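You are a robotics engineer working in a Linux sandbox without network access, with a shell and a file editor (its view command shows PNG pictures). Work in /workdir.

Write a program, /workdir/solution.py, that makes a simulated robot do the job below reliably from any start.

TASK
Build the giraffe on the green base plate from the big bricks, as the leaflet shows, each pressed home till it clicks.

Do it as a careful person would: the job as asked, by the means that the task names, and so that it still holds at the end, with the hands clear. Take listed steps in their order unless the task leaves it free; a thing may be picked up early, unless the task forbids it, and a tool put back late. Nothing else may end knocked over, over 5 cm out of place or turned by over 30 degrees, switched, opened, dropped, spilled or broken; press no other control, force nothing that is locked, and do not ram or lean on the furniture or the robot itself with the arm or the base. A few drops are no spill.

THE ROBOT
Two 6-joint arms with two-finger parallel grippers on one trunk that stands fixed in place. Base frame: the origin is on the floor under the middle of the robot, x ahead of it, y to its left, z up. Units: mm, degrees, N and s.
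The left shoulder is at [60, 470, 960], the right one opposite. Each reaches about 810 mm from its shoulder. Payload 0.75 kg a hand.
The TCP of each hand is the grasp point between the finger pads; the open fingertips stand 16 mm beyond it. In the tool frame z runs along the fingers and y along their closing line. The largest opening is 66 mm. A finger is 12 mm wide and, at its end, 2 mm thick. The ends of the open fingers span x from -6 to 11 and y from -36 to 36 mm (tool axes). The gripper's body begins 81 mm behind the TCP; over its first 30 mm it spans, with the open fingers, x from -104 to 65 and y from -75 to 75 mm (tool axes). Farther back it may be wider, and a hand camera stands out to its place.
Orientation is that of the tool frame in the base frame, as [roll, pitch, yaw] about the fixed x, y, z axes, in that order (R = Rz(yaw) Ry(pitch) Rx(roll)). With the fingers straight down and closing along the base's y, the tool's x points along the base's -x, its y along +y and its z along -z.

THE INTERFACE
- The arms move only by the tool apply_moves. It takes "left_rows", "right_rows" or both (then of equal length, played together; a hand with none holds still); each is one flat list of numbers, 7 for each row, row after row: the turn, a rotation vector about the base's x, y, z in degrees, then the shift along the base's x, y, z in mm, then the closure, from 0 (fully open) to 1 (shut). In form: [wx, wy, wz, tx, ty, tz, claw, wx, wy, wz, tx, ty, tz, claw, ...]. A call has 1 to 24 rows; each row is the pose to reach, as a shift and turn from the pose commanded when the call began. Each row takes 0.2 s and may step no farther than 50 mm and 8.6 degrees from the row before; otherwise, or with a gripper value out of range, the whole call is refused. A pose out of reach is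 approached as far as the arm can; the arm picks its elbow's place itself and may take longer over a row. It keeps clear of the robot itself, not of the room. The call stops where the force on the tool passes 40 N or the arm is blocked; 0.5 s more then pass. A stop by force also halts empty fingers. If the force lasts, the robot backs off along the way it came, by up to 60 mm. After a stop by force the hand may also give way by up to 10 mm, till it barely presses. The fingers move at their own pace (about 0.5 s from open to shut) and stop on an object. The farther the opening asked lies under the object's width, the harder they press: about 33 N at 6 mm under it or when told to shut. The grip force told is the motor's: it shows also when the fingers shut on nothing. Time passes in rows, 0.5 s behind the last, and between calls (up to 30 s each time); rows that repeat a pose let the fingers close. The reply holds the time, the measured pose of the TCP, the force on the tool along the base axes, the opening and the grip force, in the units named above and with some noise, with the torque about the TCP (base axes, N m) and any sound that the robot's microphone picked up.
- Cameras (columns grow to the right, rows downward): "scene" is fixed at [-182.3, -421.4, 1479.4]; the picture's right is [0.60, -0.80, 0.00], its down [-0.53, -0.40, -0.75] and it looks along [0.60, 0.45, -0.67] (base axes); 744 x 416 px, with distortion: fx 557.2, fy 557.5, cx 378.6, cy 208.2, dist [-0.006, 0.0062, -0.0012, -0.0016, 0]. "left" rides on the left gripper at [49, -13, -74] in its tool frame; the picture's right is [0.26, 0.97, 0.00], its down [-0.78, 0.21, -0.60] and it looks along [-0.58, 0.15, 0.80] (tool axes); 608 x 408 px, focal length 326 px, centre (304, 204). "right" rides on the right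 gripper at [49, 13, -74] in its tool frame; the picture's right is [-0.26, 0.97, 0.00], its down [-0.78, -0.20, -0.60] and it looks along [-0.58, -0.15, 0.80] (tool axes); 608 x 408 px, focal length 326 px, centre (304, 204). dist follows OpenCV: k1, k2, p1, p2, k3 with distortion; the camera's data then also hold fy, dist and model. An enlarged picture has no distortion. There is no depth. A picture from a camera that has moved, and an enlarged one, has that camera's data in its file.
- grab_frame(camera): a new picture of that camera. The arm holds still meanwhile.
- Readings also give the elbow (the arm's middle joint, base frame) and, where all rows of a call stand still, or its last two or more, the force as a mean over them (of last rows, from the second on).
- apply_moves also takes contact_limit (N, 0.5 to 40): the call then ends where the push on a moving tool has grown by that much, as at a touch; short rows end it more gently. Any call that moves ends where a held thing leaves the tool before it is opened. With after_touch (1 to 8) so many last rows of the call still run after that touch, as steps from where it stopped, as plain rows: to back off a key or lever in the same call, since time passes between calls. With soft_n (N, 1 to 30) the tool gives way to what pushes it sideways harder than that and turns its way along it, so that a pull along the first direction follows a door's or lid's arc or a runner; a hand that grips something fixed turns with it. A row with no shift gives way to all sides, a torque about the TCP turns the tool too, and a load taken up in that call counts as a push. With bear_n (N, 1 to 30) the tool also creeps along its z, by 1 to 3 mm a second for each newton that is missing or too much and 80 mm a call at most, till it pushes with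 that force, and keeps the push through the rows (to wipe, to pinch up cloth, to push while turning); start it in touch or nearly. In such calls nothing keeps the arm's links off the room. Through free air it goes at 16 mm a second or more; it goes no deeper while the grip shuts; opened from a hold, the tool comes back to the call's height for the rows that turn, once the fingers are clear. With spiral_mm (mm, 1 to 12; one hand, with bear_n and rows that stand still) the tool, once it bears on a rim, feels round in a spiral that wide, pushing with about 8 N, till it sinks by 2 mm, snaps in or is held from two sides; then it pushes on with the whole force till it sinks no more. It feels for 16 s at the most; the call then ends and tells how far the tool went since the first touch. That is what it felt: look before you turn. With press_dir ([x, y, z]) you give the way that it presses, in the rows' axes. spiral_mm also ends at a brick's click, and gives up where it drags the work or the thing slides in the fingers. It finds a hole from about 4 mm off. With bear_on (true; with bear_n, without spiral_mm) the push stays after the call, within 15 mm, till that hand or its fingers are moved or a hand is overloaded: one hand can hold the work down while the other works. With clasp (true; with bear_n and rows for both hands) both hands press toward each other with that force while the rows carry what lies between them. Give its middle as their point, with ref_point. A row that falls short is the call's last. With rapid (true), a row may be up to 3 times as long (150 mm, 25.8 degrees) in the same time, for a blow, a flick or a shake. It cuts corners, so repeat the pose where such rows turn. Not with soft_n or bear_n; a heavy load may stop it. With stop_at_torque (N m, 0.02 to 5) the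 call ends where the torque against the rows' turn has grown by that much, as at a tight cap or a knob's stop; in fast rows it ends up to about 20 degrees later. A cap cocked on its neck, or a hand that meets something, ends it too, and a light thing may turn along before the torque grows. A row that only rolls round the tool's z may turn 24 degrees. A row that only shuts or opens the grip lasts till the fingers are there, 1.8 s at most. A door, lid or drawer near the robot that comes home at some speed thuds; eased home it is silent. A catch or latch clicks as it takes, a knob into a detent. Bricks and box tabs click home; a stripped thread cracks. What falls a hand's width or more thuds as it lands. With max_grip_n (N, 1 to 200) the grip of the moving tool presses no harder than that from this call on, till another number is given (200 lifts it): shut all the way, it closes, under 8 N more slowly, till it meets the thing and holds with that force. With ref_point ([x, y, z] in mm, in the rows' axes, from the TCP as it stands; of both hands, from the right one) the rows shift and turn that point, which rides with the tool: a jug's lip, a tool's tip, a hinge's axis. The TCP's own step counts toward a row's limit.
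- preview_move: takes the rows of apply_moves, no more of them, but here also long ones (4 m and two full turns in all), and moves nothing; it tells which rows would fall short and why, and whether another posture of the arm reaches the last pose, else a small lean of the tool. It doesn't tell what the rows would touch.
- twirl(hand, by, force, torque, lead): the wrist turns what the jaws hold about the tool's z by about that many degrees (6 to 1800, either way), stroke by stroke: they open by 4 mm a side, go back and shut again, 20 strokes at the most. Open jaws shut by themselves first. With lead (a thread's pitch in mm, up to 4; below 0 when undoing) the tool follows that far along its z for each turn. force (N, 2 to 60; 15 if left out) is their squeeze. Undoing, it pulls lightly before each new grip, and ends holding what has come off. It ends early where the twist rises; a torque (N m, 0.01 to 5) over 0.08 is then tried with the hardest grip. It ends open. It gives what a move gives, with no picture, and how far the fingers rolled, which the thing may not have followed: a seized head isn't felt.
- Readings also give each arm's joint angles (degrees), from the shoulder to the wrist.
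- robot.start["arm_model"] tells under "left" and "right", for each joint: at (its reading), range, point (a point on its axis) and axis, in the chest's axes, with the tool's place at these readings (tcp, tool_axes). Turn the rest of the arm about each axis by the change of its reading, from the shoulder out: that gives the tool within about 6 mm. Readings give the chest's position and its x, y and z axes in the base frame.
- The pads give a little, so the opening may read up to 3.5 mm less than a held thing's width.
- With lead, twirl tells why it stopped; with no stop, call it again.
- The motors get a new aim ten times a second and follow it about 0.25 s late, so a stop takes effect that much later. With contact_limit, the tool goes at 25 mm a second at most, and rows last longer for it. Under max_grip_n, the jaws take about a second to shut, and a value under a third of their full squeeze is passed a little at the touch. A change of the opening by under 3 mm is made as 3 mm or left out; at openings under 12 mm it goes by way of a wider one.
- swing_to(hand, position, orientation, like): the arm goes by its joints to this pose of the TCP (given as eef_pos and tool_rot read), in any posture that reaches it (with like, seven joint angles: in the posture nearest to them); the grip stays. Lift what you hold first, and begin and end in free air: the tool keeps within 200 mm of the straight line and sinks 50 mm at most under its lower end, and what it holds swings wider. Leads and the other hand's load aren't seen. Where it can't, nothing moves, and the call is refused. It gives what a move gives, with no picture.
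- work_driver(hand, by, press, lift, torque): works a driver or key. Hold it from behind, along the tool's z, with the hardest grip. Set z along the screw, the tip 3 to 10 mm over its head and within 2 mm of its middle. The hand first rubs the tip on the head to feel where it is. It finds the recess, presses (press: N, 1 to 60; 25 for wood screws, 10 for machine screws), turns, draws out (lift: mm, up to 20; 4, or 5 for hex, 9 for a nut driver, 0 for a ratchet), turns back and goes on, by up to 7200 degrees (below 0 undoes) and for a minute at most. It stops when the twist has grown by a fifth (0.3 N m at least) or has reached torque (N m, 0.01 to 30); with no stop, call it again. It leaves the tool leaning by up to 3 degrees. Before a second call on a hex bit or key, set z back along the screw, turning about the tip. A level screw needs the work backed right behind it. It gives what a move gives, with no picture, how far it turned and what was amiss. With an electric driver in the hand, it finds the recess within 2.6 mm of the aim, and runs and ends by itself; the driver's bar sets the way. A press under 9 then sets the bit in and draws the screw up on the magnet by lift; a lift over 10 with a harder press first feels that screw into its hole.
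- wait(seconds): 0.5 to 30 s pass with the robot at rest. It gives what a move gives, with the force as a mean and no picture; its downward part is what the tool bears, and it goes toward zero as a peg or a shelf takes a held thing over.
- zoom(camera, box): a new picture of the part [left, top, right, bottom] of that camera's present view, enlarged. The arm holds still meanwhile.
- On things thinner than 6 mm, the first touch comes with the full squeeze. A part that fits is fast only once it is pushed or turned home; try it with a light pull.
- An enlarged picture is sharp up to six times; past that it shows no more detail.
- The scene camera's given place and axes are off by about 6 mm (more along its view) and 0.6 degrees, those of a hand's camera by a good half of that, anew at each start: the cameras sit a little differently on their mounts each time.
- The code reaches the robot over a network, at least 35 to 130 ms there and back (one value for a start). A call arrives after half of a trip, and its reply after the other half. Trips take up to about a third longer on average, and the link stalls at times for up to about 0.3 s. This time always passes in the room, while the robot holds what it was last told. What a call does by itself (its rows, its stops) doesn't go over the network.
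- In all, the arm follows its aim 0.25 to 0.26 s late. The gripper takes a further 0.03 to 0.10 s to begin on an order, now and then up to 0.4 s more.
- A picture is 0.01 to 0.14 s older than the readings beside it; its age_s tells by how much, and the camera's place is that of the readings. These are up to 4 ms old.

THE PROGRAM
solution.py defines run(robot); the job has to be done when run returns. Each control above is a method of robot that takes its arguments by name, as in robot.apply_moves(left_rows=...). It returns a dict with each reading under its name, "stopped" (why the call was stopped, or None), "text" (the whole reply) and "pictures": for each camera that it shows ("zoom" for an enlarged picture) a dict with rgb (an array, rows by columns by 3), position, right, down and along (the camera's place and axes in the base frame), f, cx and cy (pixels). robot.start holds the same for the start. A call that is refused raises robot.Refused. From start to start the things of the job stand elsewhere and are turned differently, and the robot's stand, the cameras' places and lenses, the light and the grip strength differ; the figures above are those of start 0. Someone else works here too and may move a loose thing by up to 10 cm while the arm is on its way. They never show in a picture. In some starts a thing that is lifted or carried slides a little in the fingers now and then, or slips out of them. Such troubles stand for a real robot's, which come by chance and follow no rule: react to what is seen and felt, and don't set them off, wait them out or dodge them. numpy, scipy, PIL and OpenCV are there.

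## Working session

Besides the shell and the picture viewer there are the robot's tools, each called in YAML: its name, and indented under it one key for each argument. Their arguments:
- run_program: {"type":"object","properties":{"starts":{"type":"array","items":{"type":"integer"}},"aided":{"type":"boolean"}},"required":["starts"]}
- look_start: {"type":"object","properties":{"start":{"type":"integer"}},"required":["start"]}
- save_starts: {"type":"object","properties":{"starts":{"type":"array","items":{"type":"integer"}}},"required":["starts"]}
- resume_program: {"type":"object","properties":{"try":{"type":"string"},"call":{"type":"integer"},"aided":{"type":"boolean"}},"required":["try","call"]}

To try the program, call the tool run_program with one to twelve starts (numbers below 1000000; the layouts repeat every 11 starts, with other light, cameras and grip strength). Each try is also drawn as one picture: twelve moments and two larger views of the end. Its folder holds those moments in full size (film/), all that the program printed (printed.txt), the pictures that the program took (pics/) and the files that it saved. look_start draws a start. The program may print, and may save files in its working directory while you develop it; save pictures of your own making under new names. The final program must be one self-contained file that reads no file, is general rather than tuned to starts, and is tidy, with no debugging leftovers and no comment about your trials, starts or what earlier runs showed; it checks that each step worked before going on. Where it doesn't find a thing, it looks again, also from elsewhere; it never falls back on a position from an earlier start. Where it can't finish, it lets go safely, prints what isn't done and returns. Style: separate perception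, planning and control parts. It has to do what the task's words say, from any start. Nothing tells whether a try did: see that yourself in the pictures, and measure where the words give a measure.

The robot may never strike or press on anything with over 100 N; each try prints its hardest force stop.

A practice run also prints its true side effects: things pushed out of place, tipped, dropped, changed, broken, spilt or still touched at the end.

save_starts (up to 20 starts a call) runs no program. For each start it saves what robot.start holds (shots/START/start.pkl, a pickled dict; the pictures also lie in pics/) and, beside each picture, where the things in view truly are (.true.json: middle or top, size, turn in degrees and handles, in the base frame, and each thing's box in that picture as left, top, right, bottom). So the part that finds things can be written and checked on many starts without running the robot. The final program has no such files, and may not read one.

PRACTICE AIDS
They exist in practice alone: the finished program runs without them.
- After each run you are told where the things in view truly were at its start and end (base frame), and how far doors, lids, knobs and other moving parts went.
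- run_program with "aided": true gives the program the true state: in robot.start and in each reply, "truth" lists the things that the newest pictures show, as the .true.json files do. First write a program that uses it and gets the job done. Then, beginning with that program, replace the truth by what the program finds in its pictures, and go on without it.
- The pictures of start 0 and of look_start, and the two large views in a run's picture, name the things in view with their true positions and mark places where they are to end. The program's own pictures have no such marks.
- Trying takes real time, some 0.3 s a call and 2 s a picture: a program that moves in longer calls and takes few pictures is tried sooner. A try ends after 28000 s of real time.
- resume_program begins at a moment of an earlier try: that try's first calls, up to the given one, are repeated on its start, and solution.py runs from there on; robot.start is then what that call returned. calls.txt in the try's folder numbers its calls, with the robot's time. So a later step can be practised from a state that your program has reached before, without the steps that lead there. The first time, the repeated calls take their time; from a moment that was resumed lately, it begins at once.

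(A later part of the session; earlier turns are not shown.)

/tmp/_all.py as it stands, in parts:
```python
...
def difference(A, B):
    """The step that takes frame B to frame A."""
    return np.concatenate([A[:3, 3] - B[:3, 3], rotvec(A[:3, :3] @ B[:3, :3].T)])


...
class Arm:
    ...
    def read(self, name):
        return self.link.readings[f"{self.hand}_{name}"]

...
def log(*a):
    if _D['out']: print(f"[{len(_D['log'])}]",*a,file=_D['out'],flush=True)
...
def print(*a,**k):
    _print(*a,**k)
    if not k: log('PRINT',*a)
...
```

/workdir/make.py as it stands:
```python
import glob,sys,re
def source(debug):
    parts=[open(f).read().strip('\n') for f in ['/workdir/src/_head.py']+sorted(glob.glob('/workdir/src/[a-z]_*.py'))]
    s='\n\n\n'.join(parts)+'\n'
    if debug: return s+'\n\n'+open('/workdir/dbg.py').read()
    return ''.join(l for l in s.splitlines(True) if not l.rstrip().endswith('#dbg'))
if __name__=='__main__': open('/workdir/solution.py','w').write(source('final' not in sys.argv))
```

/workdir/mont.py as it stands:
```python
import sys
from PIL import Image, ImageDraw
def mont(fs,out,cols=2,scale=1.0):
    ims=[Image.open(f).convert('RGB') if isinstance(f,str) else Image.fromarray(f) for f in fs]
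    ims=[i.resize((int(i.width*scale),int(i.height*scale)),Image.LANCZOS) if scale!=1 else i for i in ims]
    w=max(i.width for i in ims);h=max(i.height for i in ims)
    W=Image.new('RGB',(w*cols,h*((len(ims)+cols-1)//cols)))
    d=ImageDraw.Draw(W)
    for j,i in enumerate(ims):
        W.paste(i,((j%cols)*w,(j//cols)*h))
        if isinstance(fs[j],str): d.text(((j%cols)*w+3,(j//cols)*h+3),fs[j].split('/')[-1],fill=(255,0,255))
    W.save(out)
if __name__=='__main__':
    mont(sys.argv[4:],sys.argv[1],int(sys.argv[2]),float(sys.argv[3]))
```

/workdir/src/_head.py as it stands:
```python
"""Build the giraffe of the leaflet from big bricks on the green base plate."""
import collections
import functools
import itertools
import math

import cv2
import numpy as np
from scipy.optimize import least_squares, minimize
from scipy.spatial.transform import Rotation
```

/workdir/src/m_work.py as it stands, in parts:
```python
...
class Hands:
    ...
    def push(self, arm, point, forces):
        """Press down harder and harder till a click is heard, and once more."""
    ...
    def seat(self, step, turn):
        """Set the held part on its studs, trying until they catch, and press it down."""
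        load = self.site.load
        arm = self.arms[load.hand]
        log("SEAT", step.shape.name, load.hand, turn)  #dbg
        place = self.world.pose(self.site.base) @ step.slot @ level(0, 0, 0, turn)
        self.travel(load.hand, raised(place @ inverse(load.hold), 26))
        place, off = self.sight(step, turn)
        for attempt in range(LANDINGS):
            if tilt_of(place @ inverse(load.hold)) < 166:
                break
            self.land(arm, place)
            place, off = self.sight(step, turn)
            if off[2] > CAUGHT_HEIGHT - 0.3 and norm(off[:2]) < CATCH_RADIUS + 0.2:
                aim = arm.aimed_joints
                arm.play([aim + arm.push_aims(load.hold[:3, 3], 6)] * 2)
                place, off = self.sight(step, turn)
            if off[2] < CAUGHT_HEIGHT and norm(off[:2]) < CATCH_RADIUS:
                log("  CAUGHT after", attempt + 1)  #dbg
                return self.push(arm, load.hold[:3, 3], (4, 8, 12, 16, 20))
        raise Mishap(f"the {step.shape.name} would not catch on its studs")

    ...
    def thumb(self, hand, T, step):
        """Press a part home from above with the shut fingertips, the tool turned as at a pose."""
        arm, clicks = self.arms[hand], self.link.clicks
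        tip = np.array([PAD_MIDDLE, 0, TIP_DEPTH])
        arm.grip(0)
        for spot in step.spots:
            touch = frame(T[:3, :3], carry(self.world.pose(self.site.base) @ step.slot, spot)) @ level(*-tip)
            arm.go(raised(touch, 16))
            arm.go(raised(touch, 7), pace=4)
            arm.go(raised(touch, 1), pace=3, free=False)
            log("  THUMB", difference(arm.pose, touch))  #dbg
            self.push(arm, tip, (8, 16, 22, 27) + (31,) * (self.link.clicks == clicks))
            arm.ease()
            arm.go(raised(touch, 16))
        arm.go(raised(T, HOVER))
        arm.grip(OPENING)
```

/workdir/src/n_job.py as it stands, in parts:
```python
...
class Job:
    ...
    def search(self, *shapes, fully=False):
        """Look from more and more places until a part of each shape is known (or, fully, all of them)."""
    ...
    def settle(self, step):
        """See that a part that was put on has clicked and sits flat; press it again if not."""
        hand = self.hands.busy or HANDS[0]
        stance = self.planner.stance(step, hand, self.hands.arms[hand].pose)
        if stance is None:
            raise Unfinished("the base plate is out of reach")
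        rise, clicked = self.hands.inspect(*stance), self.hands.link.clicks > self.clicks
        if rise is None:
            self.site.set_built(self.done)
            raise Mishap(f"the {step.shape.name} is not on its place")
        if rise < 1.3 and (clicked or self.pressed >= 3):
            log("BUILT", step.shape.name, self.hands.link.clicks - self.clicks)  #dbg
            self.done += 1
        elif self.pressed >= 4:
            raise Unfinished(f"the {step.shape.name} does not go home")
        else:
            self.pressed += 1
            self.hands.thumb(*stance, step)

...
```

```bash
cd /workdir && for s in 4 5 2 8; do echo "== $s"; grep "inspect\|CAUGHT\|click\|THUMB" runs/019_start$s/out.txt | cut -c1-100 | head -$([ $s = 8 ] && echo 50 || echo 14); done; python mont.py /tmp/m.png 3 0.85 $(for s in 4 5 2; do n=$(grep inspect runs/019_start$s/out.txt | sed -n 3p | sed 's/^\[\([0-9]*\).*/\1/'); printf "runs/019_start$s/v/%04d.jpg " $n; done)
```

```text
== 4
[104]   CAUGHT after 2
[107]    !! None ['heard: click']
[112]   inspect 0.68 [-0.21 -0.06  0.78] 1.08
[139]   CAUGHT after 2
[144]    !! None ['heard: click']
[148]   inspect 0.73 [-0.07 -0.15  0.31] 0.54
[187]   CAUGHT after 3
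[190]    !! None ['heard: click']
[195]   inspect 0.78 [-0.55 -0.22  1.6 ] 1.76
[199]   THUMB [-0.09  0.71  0.57  0.19  0.09  0.02]
[209]   inspect 0.81 [-0.66 -0.17  1.67] 1.88
[213]   THUMB [ 0.7  -0.65  1.53 -0.02 -0.05 -0.11]
[223]   inspect 0.80 [-0.55 -0.19  1.28] 1.43
[227]   THUMB [ 0.19 -1.15  1.2  -0.12 -0.04 -0.23]
== 5
[141]   CAUGHT after 1
[146]    !! None ['heard: click']
[150]   inspect 0.81 [0.19 0.12 0.74] 1.01
[190]   CAUGHT after 1
[194]    !! None ['heard: click']
[199]   inspect 0.82 [0.33 0.14 1.  ] 1.17
[214]   CAUGHT after 1
[223]   inspect 0.84 [-0.02  0.23  1.43] 1.81
[227]   THUMB [-0.59 -0.25  1.52  0.13  0.04 -0.02]
[228]    !! None ['heard: click']
[234]   inspect 0.84 [0.18 0.33 1.35] 1.55
[238]   THUMB [ 0.38  0.4   0.23  0.1  -0.09 -0.32]
[248]   inspect 0.85 [0.15 0.36 1.37] 1.64
[252]   THUMB [ 0.76  0.68  2.34  0.22 -0.18  0.21]
== 2
[120]   CAUGHT after 1
[122]    !! None ['heard: click']
[127]   inspect 0.67 [-0.35 -0.01  0.83] 1.1
[166]   CAUGHT after 1
[175]   inspect 0.71 [-0.28  0.17  1.21] 1.88
[179]   THUMB [ 0.14  0.45  1.31 -0.09 -0.08 -0.07]
[180]    !! None ['heard: click']
[186]   inspect 0.71 [-0.19 -0.02  0.71] 1.02
[243]   CAUGHT after 4
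[245]    !! None ['heard: click']
[250]   inspect 0.77 [-0.42 -0.04  1.32] 1.39
[254]   THUMB [ 1.49 -0.55  1.05 -0.03 -0.14  0.03]
[264]   inspect 0.78 [-0.57 -0.06  1.66] 1.82
[268]   THUMB [ 0.06 -0.57  1.65 -0.14 -0.2  -0.1 ]
== 8
[109]   CAUGHT after 3
[112]    !! None ['heard: click']
[117]   inspect 0.77 [-0.05 -0.02  0.6 ] 0.77
[143]   CAUGHT after 2
[149]    !! None ['heard: click']
[152]   inspect 0.81 [0.05 0.08 0.55] 0.57
[169]   CAUGHT after 1
[178]   inspect 0.87 [-0.04 -0.    0.83] 0.91
[182]   THUMB [ 1.11  0.1   0.59 -0.07 -0.07  0.19]
[183]    !! None ['heard: click']
[189]   inspect 0.89 [-0.13 -0.06  0.75] 0.91
[218]   CAUGHT after 1
[220]    !! None ['heard: click']
[225]   inspect 0.87 [-0.13  0.13  0.38] 0.51
[256]   CAUGHT after 2
[265]   inspect 0.90 [-0.23  0.31  0.64] 1.1
[269]   THUMB [ 0.63  0.01  1.42  0.01 -0.2   0.08]
[271]    !! None ['heard: click']
[277]   THUMB [ 0.13 -0.93  2.05 -0.11 -0.11 -0.02]
[286]   inspect 0.91 [-0.35  0.16  0.66] 1.14
[331]   CAUGHT after 1
[334]    !! None ['heard: click']
[339]   inspect 0.83 [-0.24 -0.05  0.81] 1.15
[352]   CAUGHT after 1
[361]   inspect 0.89 [ 0.07 -0.05  0.05] 0.16
[365]   THUMB [ 0.02 -1.1   0.95 -0.23 -0.01 -0.04]
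[366]    !! None ['heard: click']
[372]   inspect 0.89 [ 0.05 -0.04 -0.16] 0.01
[407]   CAUGHT after 1
[410]    !! None ['heard: click']
[415]   inspect 0.87 [-0.17  0.   -0.17] 0.08
[446]   CAUGHT after 1
[455]   inspect 0.86 [ 0.05 -0.06 -0.16] 0.04
[459]   THUMB [ 0.3   0.03  2.03 -0.11 -0.19  0.06]
[460]    !! None ['heard: click']
[466]   inspect 0.86 [-0.02 -0.01 -0.29] -0.17
[531]   CAUGHT after 1
[534]    !! None ['heard: click']
[539]   inspect 0.90 [ 0.1  -0.1  -0.67] -0.63
[565]   CAUGHT after 2
[569]    !! None ['heard: click']
[574]   inspect 0.82 [ 0.33  0.11 -0.54] -0.36
```

View /tmp/m.png

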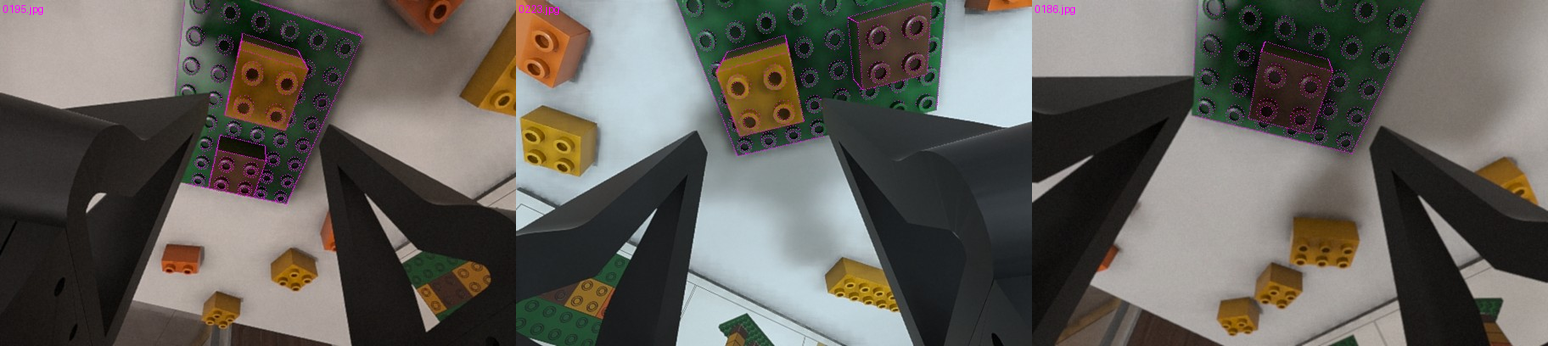

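```bash
cd /workdir && for s in 5 2 8; do echo "== $s"; grep "SEARCH\|PICK\|SET D\|RAKE\|rake\|gone\|PRINT\|table\|mount\|SEAT" runs/019_start$s/out.txt | cut -c1-150; done; cat > stats.py <<'EOF'
import sys,re,numpy as np
np.set_printoptions(linewidth=200,suppress=True,precision=2)
def vec(s): return np.array([float(x) for x in s.replace(',',' ').split()])
rows=[];tr=[];att=[]
for r in sys.argv[1:]:
    L=open(r+'/out.txt').read().split('\n'); landed=False; prev=None
    for i,l in enumerate(L):
        if 'landed' in l: landed=True; prev=None
        m=re.search(r'  off \[(.*?)\]',l)
        if m and landed:
            v=vec(m.group(1)); rows.append((np.hypot(*v[:2]),v[2],'CAUGHT' in L[i+1])); landed=False
        m=re.search(r'CAUGHT after (\d+)',l)
        if m: att.append(int(m.group(1)))
a=np.array(rows,float)
print('attempts',np.bincount(att))
c=a[a[:,2]>0]; n=a[a[:,2]==0]
print('caught xy',np.percentile(c[:,0],[50,90,100]),'z',np.percentile(c[:,1],[0,10,50,90,100]))
print('not',[(round(x,1),round(z,1)) for x,z,_ in n[np.argsort(n[:,0])].tolist()][:70])
EOF
python stats.py runs/017_start1 runs/019*
```

```text
== 5
[14] mount left 4 [ 51.78 -16.22 -77.31]
[55] mount right 4 [ 48.16  16.52 -74.09]
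[88] table 724.8833806111455 [('left', array([-1.14,  0.67, -0.56,  0.79, -2.09, -6.2 ])), ('right', array([ 0.06,  0.37, -0.29,  0.43, -1.55,  1.44])
[88] PICK brown 2x2 brick right [387.22 -55.01] cost 0 lean 0
[95] SET DOWN brown 2x2 brick [ 359.34 -116.67]
[112] RAKE green base plate right [489.71 -49.59 750.33] [-87.93  -3.51  -0.  ] lean 15
[115]   rake at [0.26 0.56 1.3  0.03 0.05 0.06] [-6.2, -5.9, 5.4]
[116]   raked [-83.86  -4.02  -0.18   0.38  -0.8   -0.18] [3.4, 4.2, -1.2]
[122] PICK brown 2x2 brick right [ 359.2  -115.86] cost 0 lean 0
[130] SEAT brown 2x2 brick right 270.0
[150] PICK brown 2x2 brick left [542.41 238.63] cost 33 lean 24
[160] SET DOWN brown 2x2 brick [ 359.34 -104.67]
[168] PICK brown 2x2 brick right [ 360.85 -103.49] cost 0 lean 0
[178] SEAT brown 2x2 brick right 180.0
[199] PICK yellow 2x2 brick right [ 562.58 -243.95] cost 17 lean 0
[206] SEAT yellow 2x2 brick right 180.0
[276] PRINT Not finished: the yellow 2x2 brick does not go home. Still to be put on: yellow 2x2 brick, yellow 2x2 brick, yellow 2x6 brick, orange slop
== 2
[14] mount left 4 [ 44.84 -10.27 -74.36]
[50] mount right 4 [ 48.09  12.89 -71.27]
[72] table 725.7230587555133 [('left', array([ 0.05,  0.18,  0.14, -0.69, -2.72, -1.28])), ('right', array([-0.71,  0.22, -0.25,  1.62, -2.13,  4.9 ])
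[72] PICK brown 2x2 brick left [460.94 345.87] cost 3 lean 0
[76] gone brown 2x2 brick [460.94 345.87]
[76] PICK brown 2x2 brick right [395.16 -23.32] cost 0 lean 0
[90] SET DOWN brown 2x2 brick [373.62  -1.69]
[97] PICK brown 2x2 brick left [373.96  -0.95] cost 0 lean 0
[108] SEAT brown 2x2 brick left 0.0
[127] SEARCH ['brown 2x2 brick'] left [414.48 102.33 727.63]
[133] SEARCH ['brown 2x2 brick'] left [334.48 102.33 727.63]
[138] SEARCH ['brown 2x2 brick'] left [494.48 102.33 727.63]
[142] SEARCH ['brown 2x2 brick'] left [414.48 222.33 727.63]
[151] PICK brown 2x2 brick left [379.65 340.14] cost 16 lean 0
[159] SEAT brown 2x2 brick left 90.0
[186] PICK yellow 2x2 brick left [572.66 135.37] cost 16 lean 15
[193] SET DOWN yellow 2x2 brick [541.62 178.31]
[200] PICK yellow 2x2 brick left [540.4  178.51] cost 0 lean 0
[208] SEAT yellow 2x2 brick left 270.0
[306] PRINT Not finished: the yellow 2x2 brick does not go home. Still to be put on: yellow 2x2 brick, yellow 2x2 brick, yellow 2x6 brick, orange slop
== 8
[14] mount left 4 [ 49.66 -13.84 -67.83]
[51] mount right 4 [ 53.6   14.23 -73.82]
[56] gone yellow 2x2 brick [518.32 -68.22]
[70] table 726.297674139437 [('left', array([-0.28,  0.13, -0.13,  3.  , -1.36,  0.47])), ('right', array([-0.27,  0.16,  0.22, -2.31,  2.33,  1.76]))
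[70] PICK brown 2x2 brick left [456.77 387.32] cost 0 lean 0
[79] SEAT brown 2x2 brick left 90.0
[117] PICK brown 2x2 brick left [370.93  38.79] cost 0 lean 0
[126] SEAT brown 2x2 brick left 0.0
[152] PICK yellow 2x2 brick left [455.02 279.1 ] cost 0 lean 0
[160] SEAT yellow 2x2 brick left 0.0
[189] PICK yellow 2x2 brick left [622.17  58.31] cost 40 lean 40
[196] SET DOWN yellow 2x2 brick [553.02 208.59]
[203] PICK yellow 2x2 brick left [554.46 209.06] cost 0 lean 0
[210] SEAT yellow 2x2 brick left 0.0
[225] PICK yellow 2x6 brick left [542.06 331.32] cost 0 lean 0
[232] SEAT yellow 2x6 brick left 180.0
[289] RAKE orange sloped brick left [582.28 120.1  765.93] [-24.92  16.71  -0.  ] lean 15
[292]   rake at [ 1.97  0.16  2.98 -0.18 -0.35  0.04] [-4.2, 3.2, 5.9]
[293]   raked [-26.07  15.66  -2.59   0.07  -0.16  -0.24] [7.2, -4.4, -1.6]
[298] PICK orange sloped brick left [554.46 132.73] cost 28 lean 15
[305] SET DOWN orange sloped brick [553.02 208.51]
[312] PICK orange sloped brick left [554.69 207.73] cost 0 lean 0
[321] SEAT orange sloped brick left 0.0
[339] PICK orange 2x2 brick left [334.68 261.91] cost 0 lean 0
[346] SEAT orange 2x2 brick left 0.0
[372] PICK yellow 2x2 brick right [519.78 -69.32] cost 15 lean 15
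[383] SET DOWN yellow 2x2 brick [421.02  40.5 ]
[390] PICK yellow 2x2 brick left [424.46  40.34] cost 0 lean 0
[400] SEAT yellow 2x2 brick left 0.0
[415] PICK orange 2x2 brick right [ 454.8  -109.07] cost 6 lean 0
[423] SET DOWN orange 2x2 brick [373.02   4.5 ]
[430] PICK orange 2x2 brick left [374.45   3.93] cost 0 lean 0
[438] SEAT orange 2x2 brick left 0.0
[470] RAKE yellow 2x3 brick right [634.79 -62.59 765.6 ] [-24.48 -17.35  -0.  ] lean 40
[473]   rake at [ 2.01  2.    1.82  0.32 -0.81  0.18] [-4.0, -3.6, 4.6]
[474]   raked [-24.83 -16.23   0.56   0.6    0.33  -0.21] [6.1, 4.6, -1.8]
[483] RAKE yellow 2x3 brick right [609.29 -76.31 765.54] [-24.47 -17.36  -0.  ] lean 40
[486]   rake at [ 2.16  1.98  2.07  0.48 -0.57 -0.06] [-7.4, -6.4, 4.9]
[487]   raked [-23.22 -16.39   0.37   0.01   0.04   0.39] [6.1, 5.5, -1.0]
[493] PICK yellow 2x3 brick right [592.06 -91.97] cost 190 lean 32
[503] SET DOWN yellow 2x3 brick [421.02  40.5 ]
[510] PICK yellow 2x3 brick left [423.49  38.57] cost 0 lean 0
[522] SEAT yellow 2x3 brick left 0.0
[539] PICK brown 2x2 plate left [380.12 390.76] cost 8 lean 0
[546] SEAT brown 2x2 plate left 90.0
[574] PRINT The giraffe is built.
attempts [ 0 18  9  2  2]
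caught xy [0.16 0.24 0.3 ] z [2.7  2.95 3.23 3.46 3.54]
not [(0.2, 3.8), (0.3, 3.9), (0.3, 3.8), (0.3, 3.6), (0.4, 4.0), (0.6, 5.0), (0.6, 4.7), (0.8, 3.7), (0.8, 4.2), (0.8, 4.4), (1.0, 4.1), (1.0, 4.1), (1.1, 4.0), (1.1, 4.3), (1.1, 4.7), (1.1, 4.8), (1.2, 4.5), (1.3, 4.1), (1.3, 3.9), (1.3, 4.3), (1.3, 4.2), (1.5, 4.2), (2.3, 4.0), (2.4, 5.0), (4.3, 4.8)]
```

```bash
cd /workdir && cat > ed.py <<'EOF'
def sub(f,a,b):
    p='/workdir/src/'+f; s=open(p).read(); assert s.count(a)>=1,(f,a); open(p,'w').write(s.replace(a,b))
def between(f,a,b,new):
    p='/workdir/src/'+f; s=open(p).read(); i=s.index(a); j=s.index(b,i) if b else len(s); open(p,'w').write(s[:i]+new+s[j:])
EOF
python - <<'EOF'
from ed import *
sub('n_job.py','if rise < 1.3 and (clicked or self.pressed >= 3):','if rise < 2.8 and (clicked or self.pressed >= 3):')
sub('m_work.py','(4, 8, 12, 16, 20))','(5, 10, 15, 20, 24))')
sub('m_work.py','''            self.push(arm, tip, (8, 16, 22, 27) + (31,) * (self.link.clicks == clicks))
''','''            self.push(arm, tip, (8, 16, 22, 27) + (31,) * (self.link.clicks == clicks))
            log("  TIP", difference(arm.pose, touch))  #dbg
''')
EOF
python make.py
```

```text
(no output)
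```

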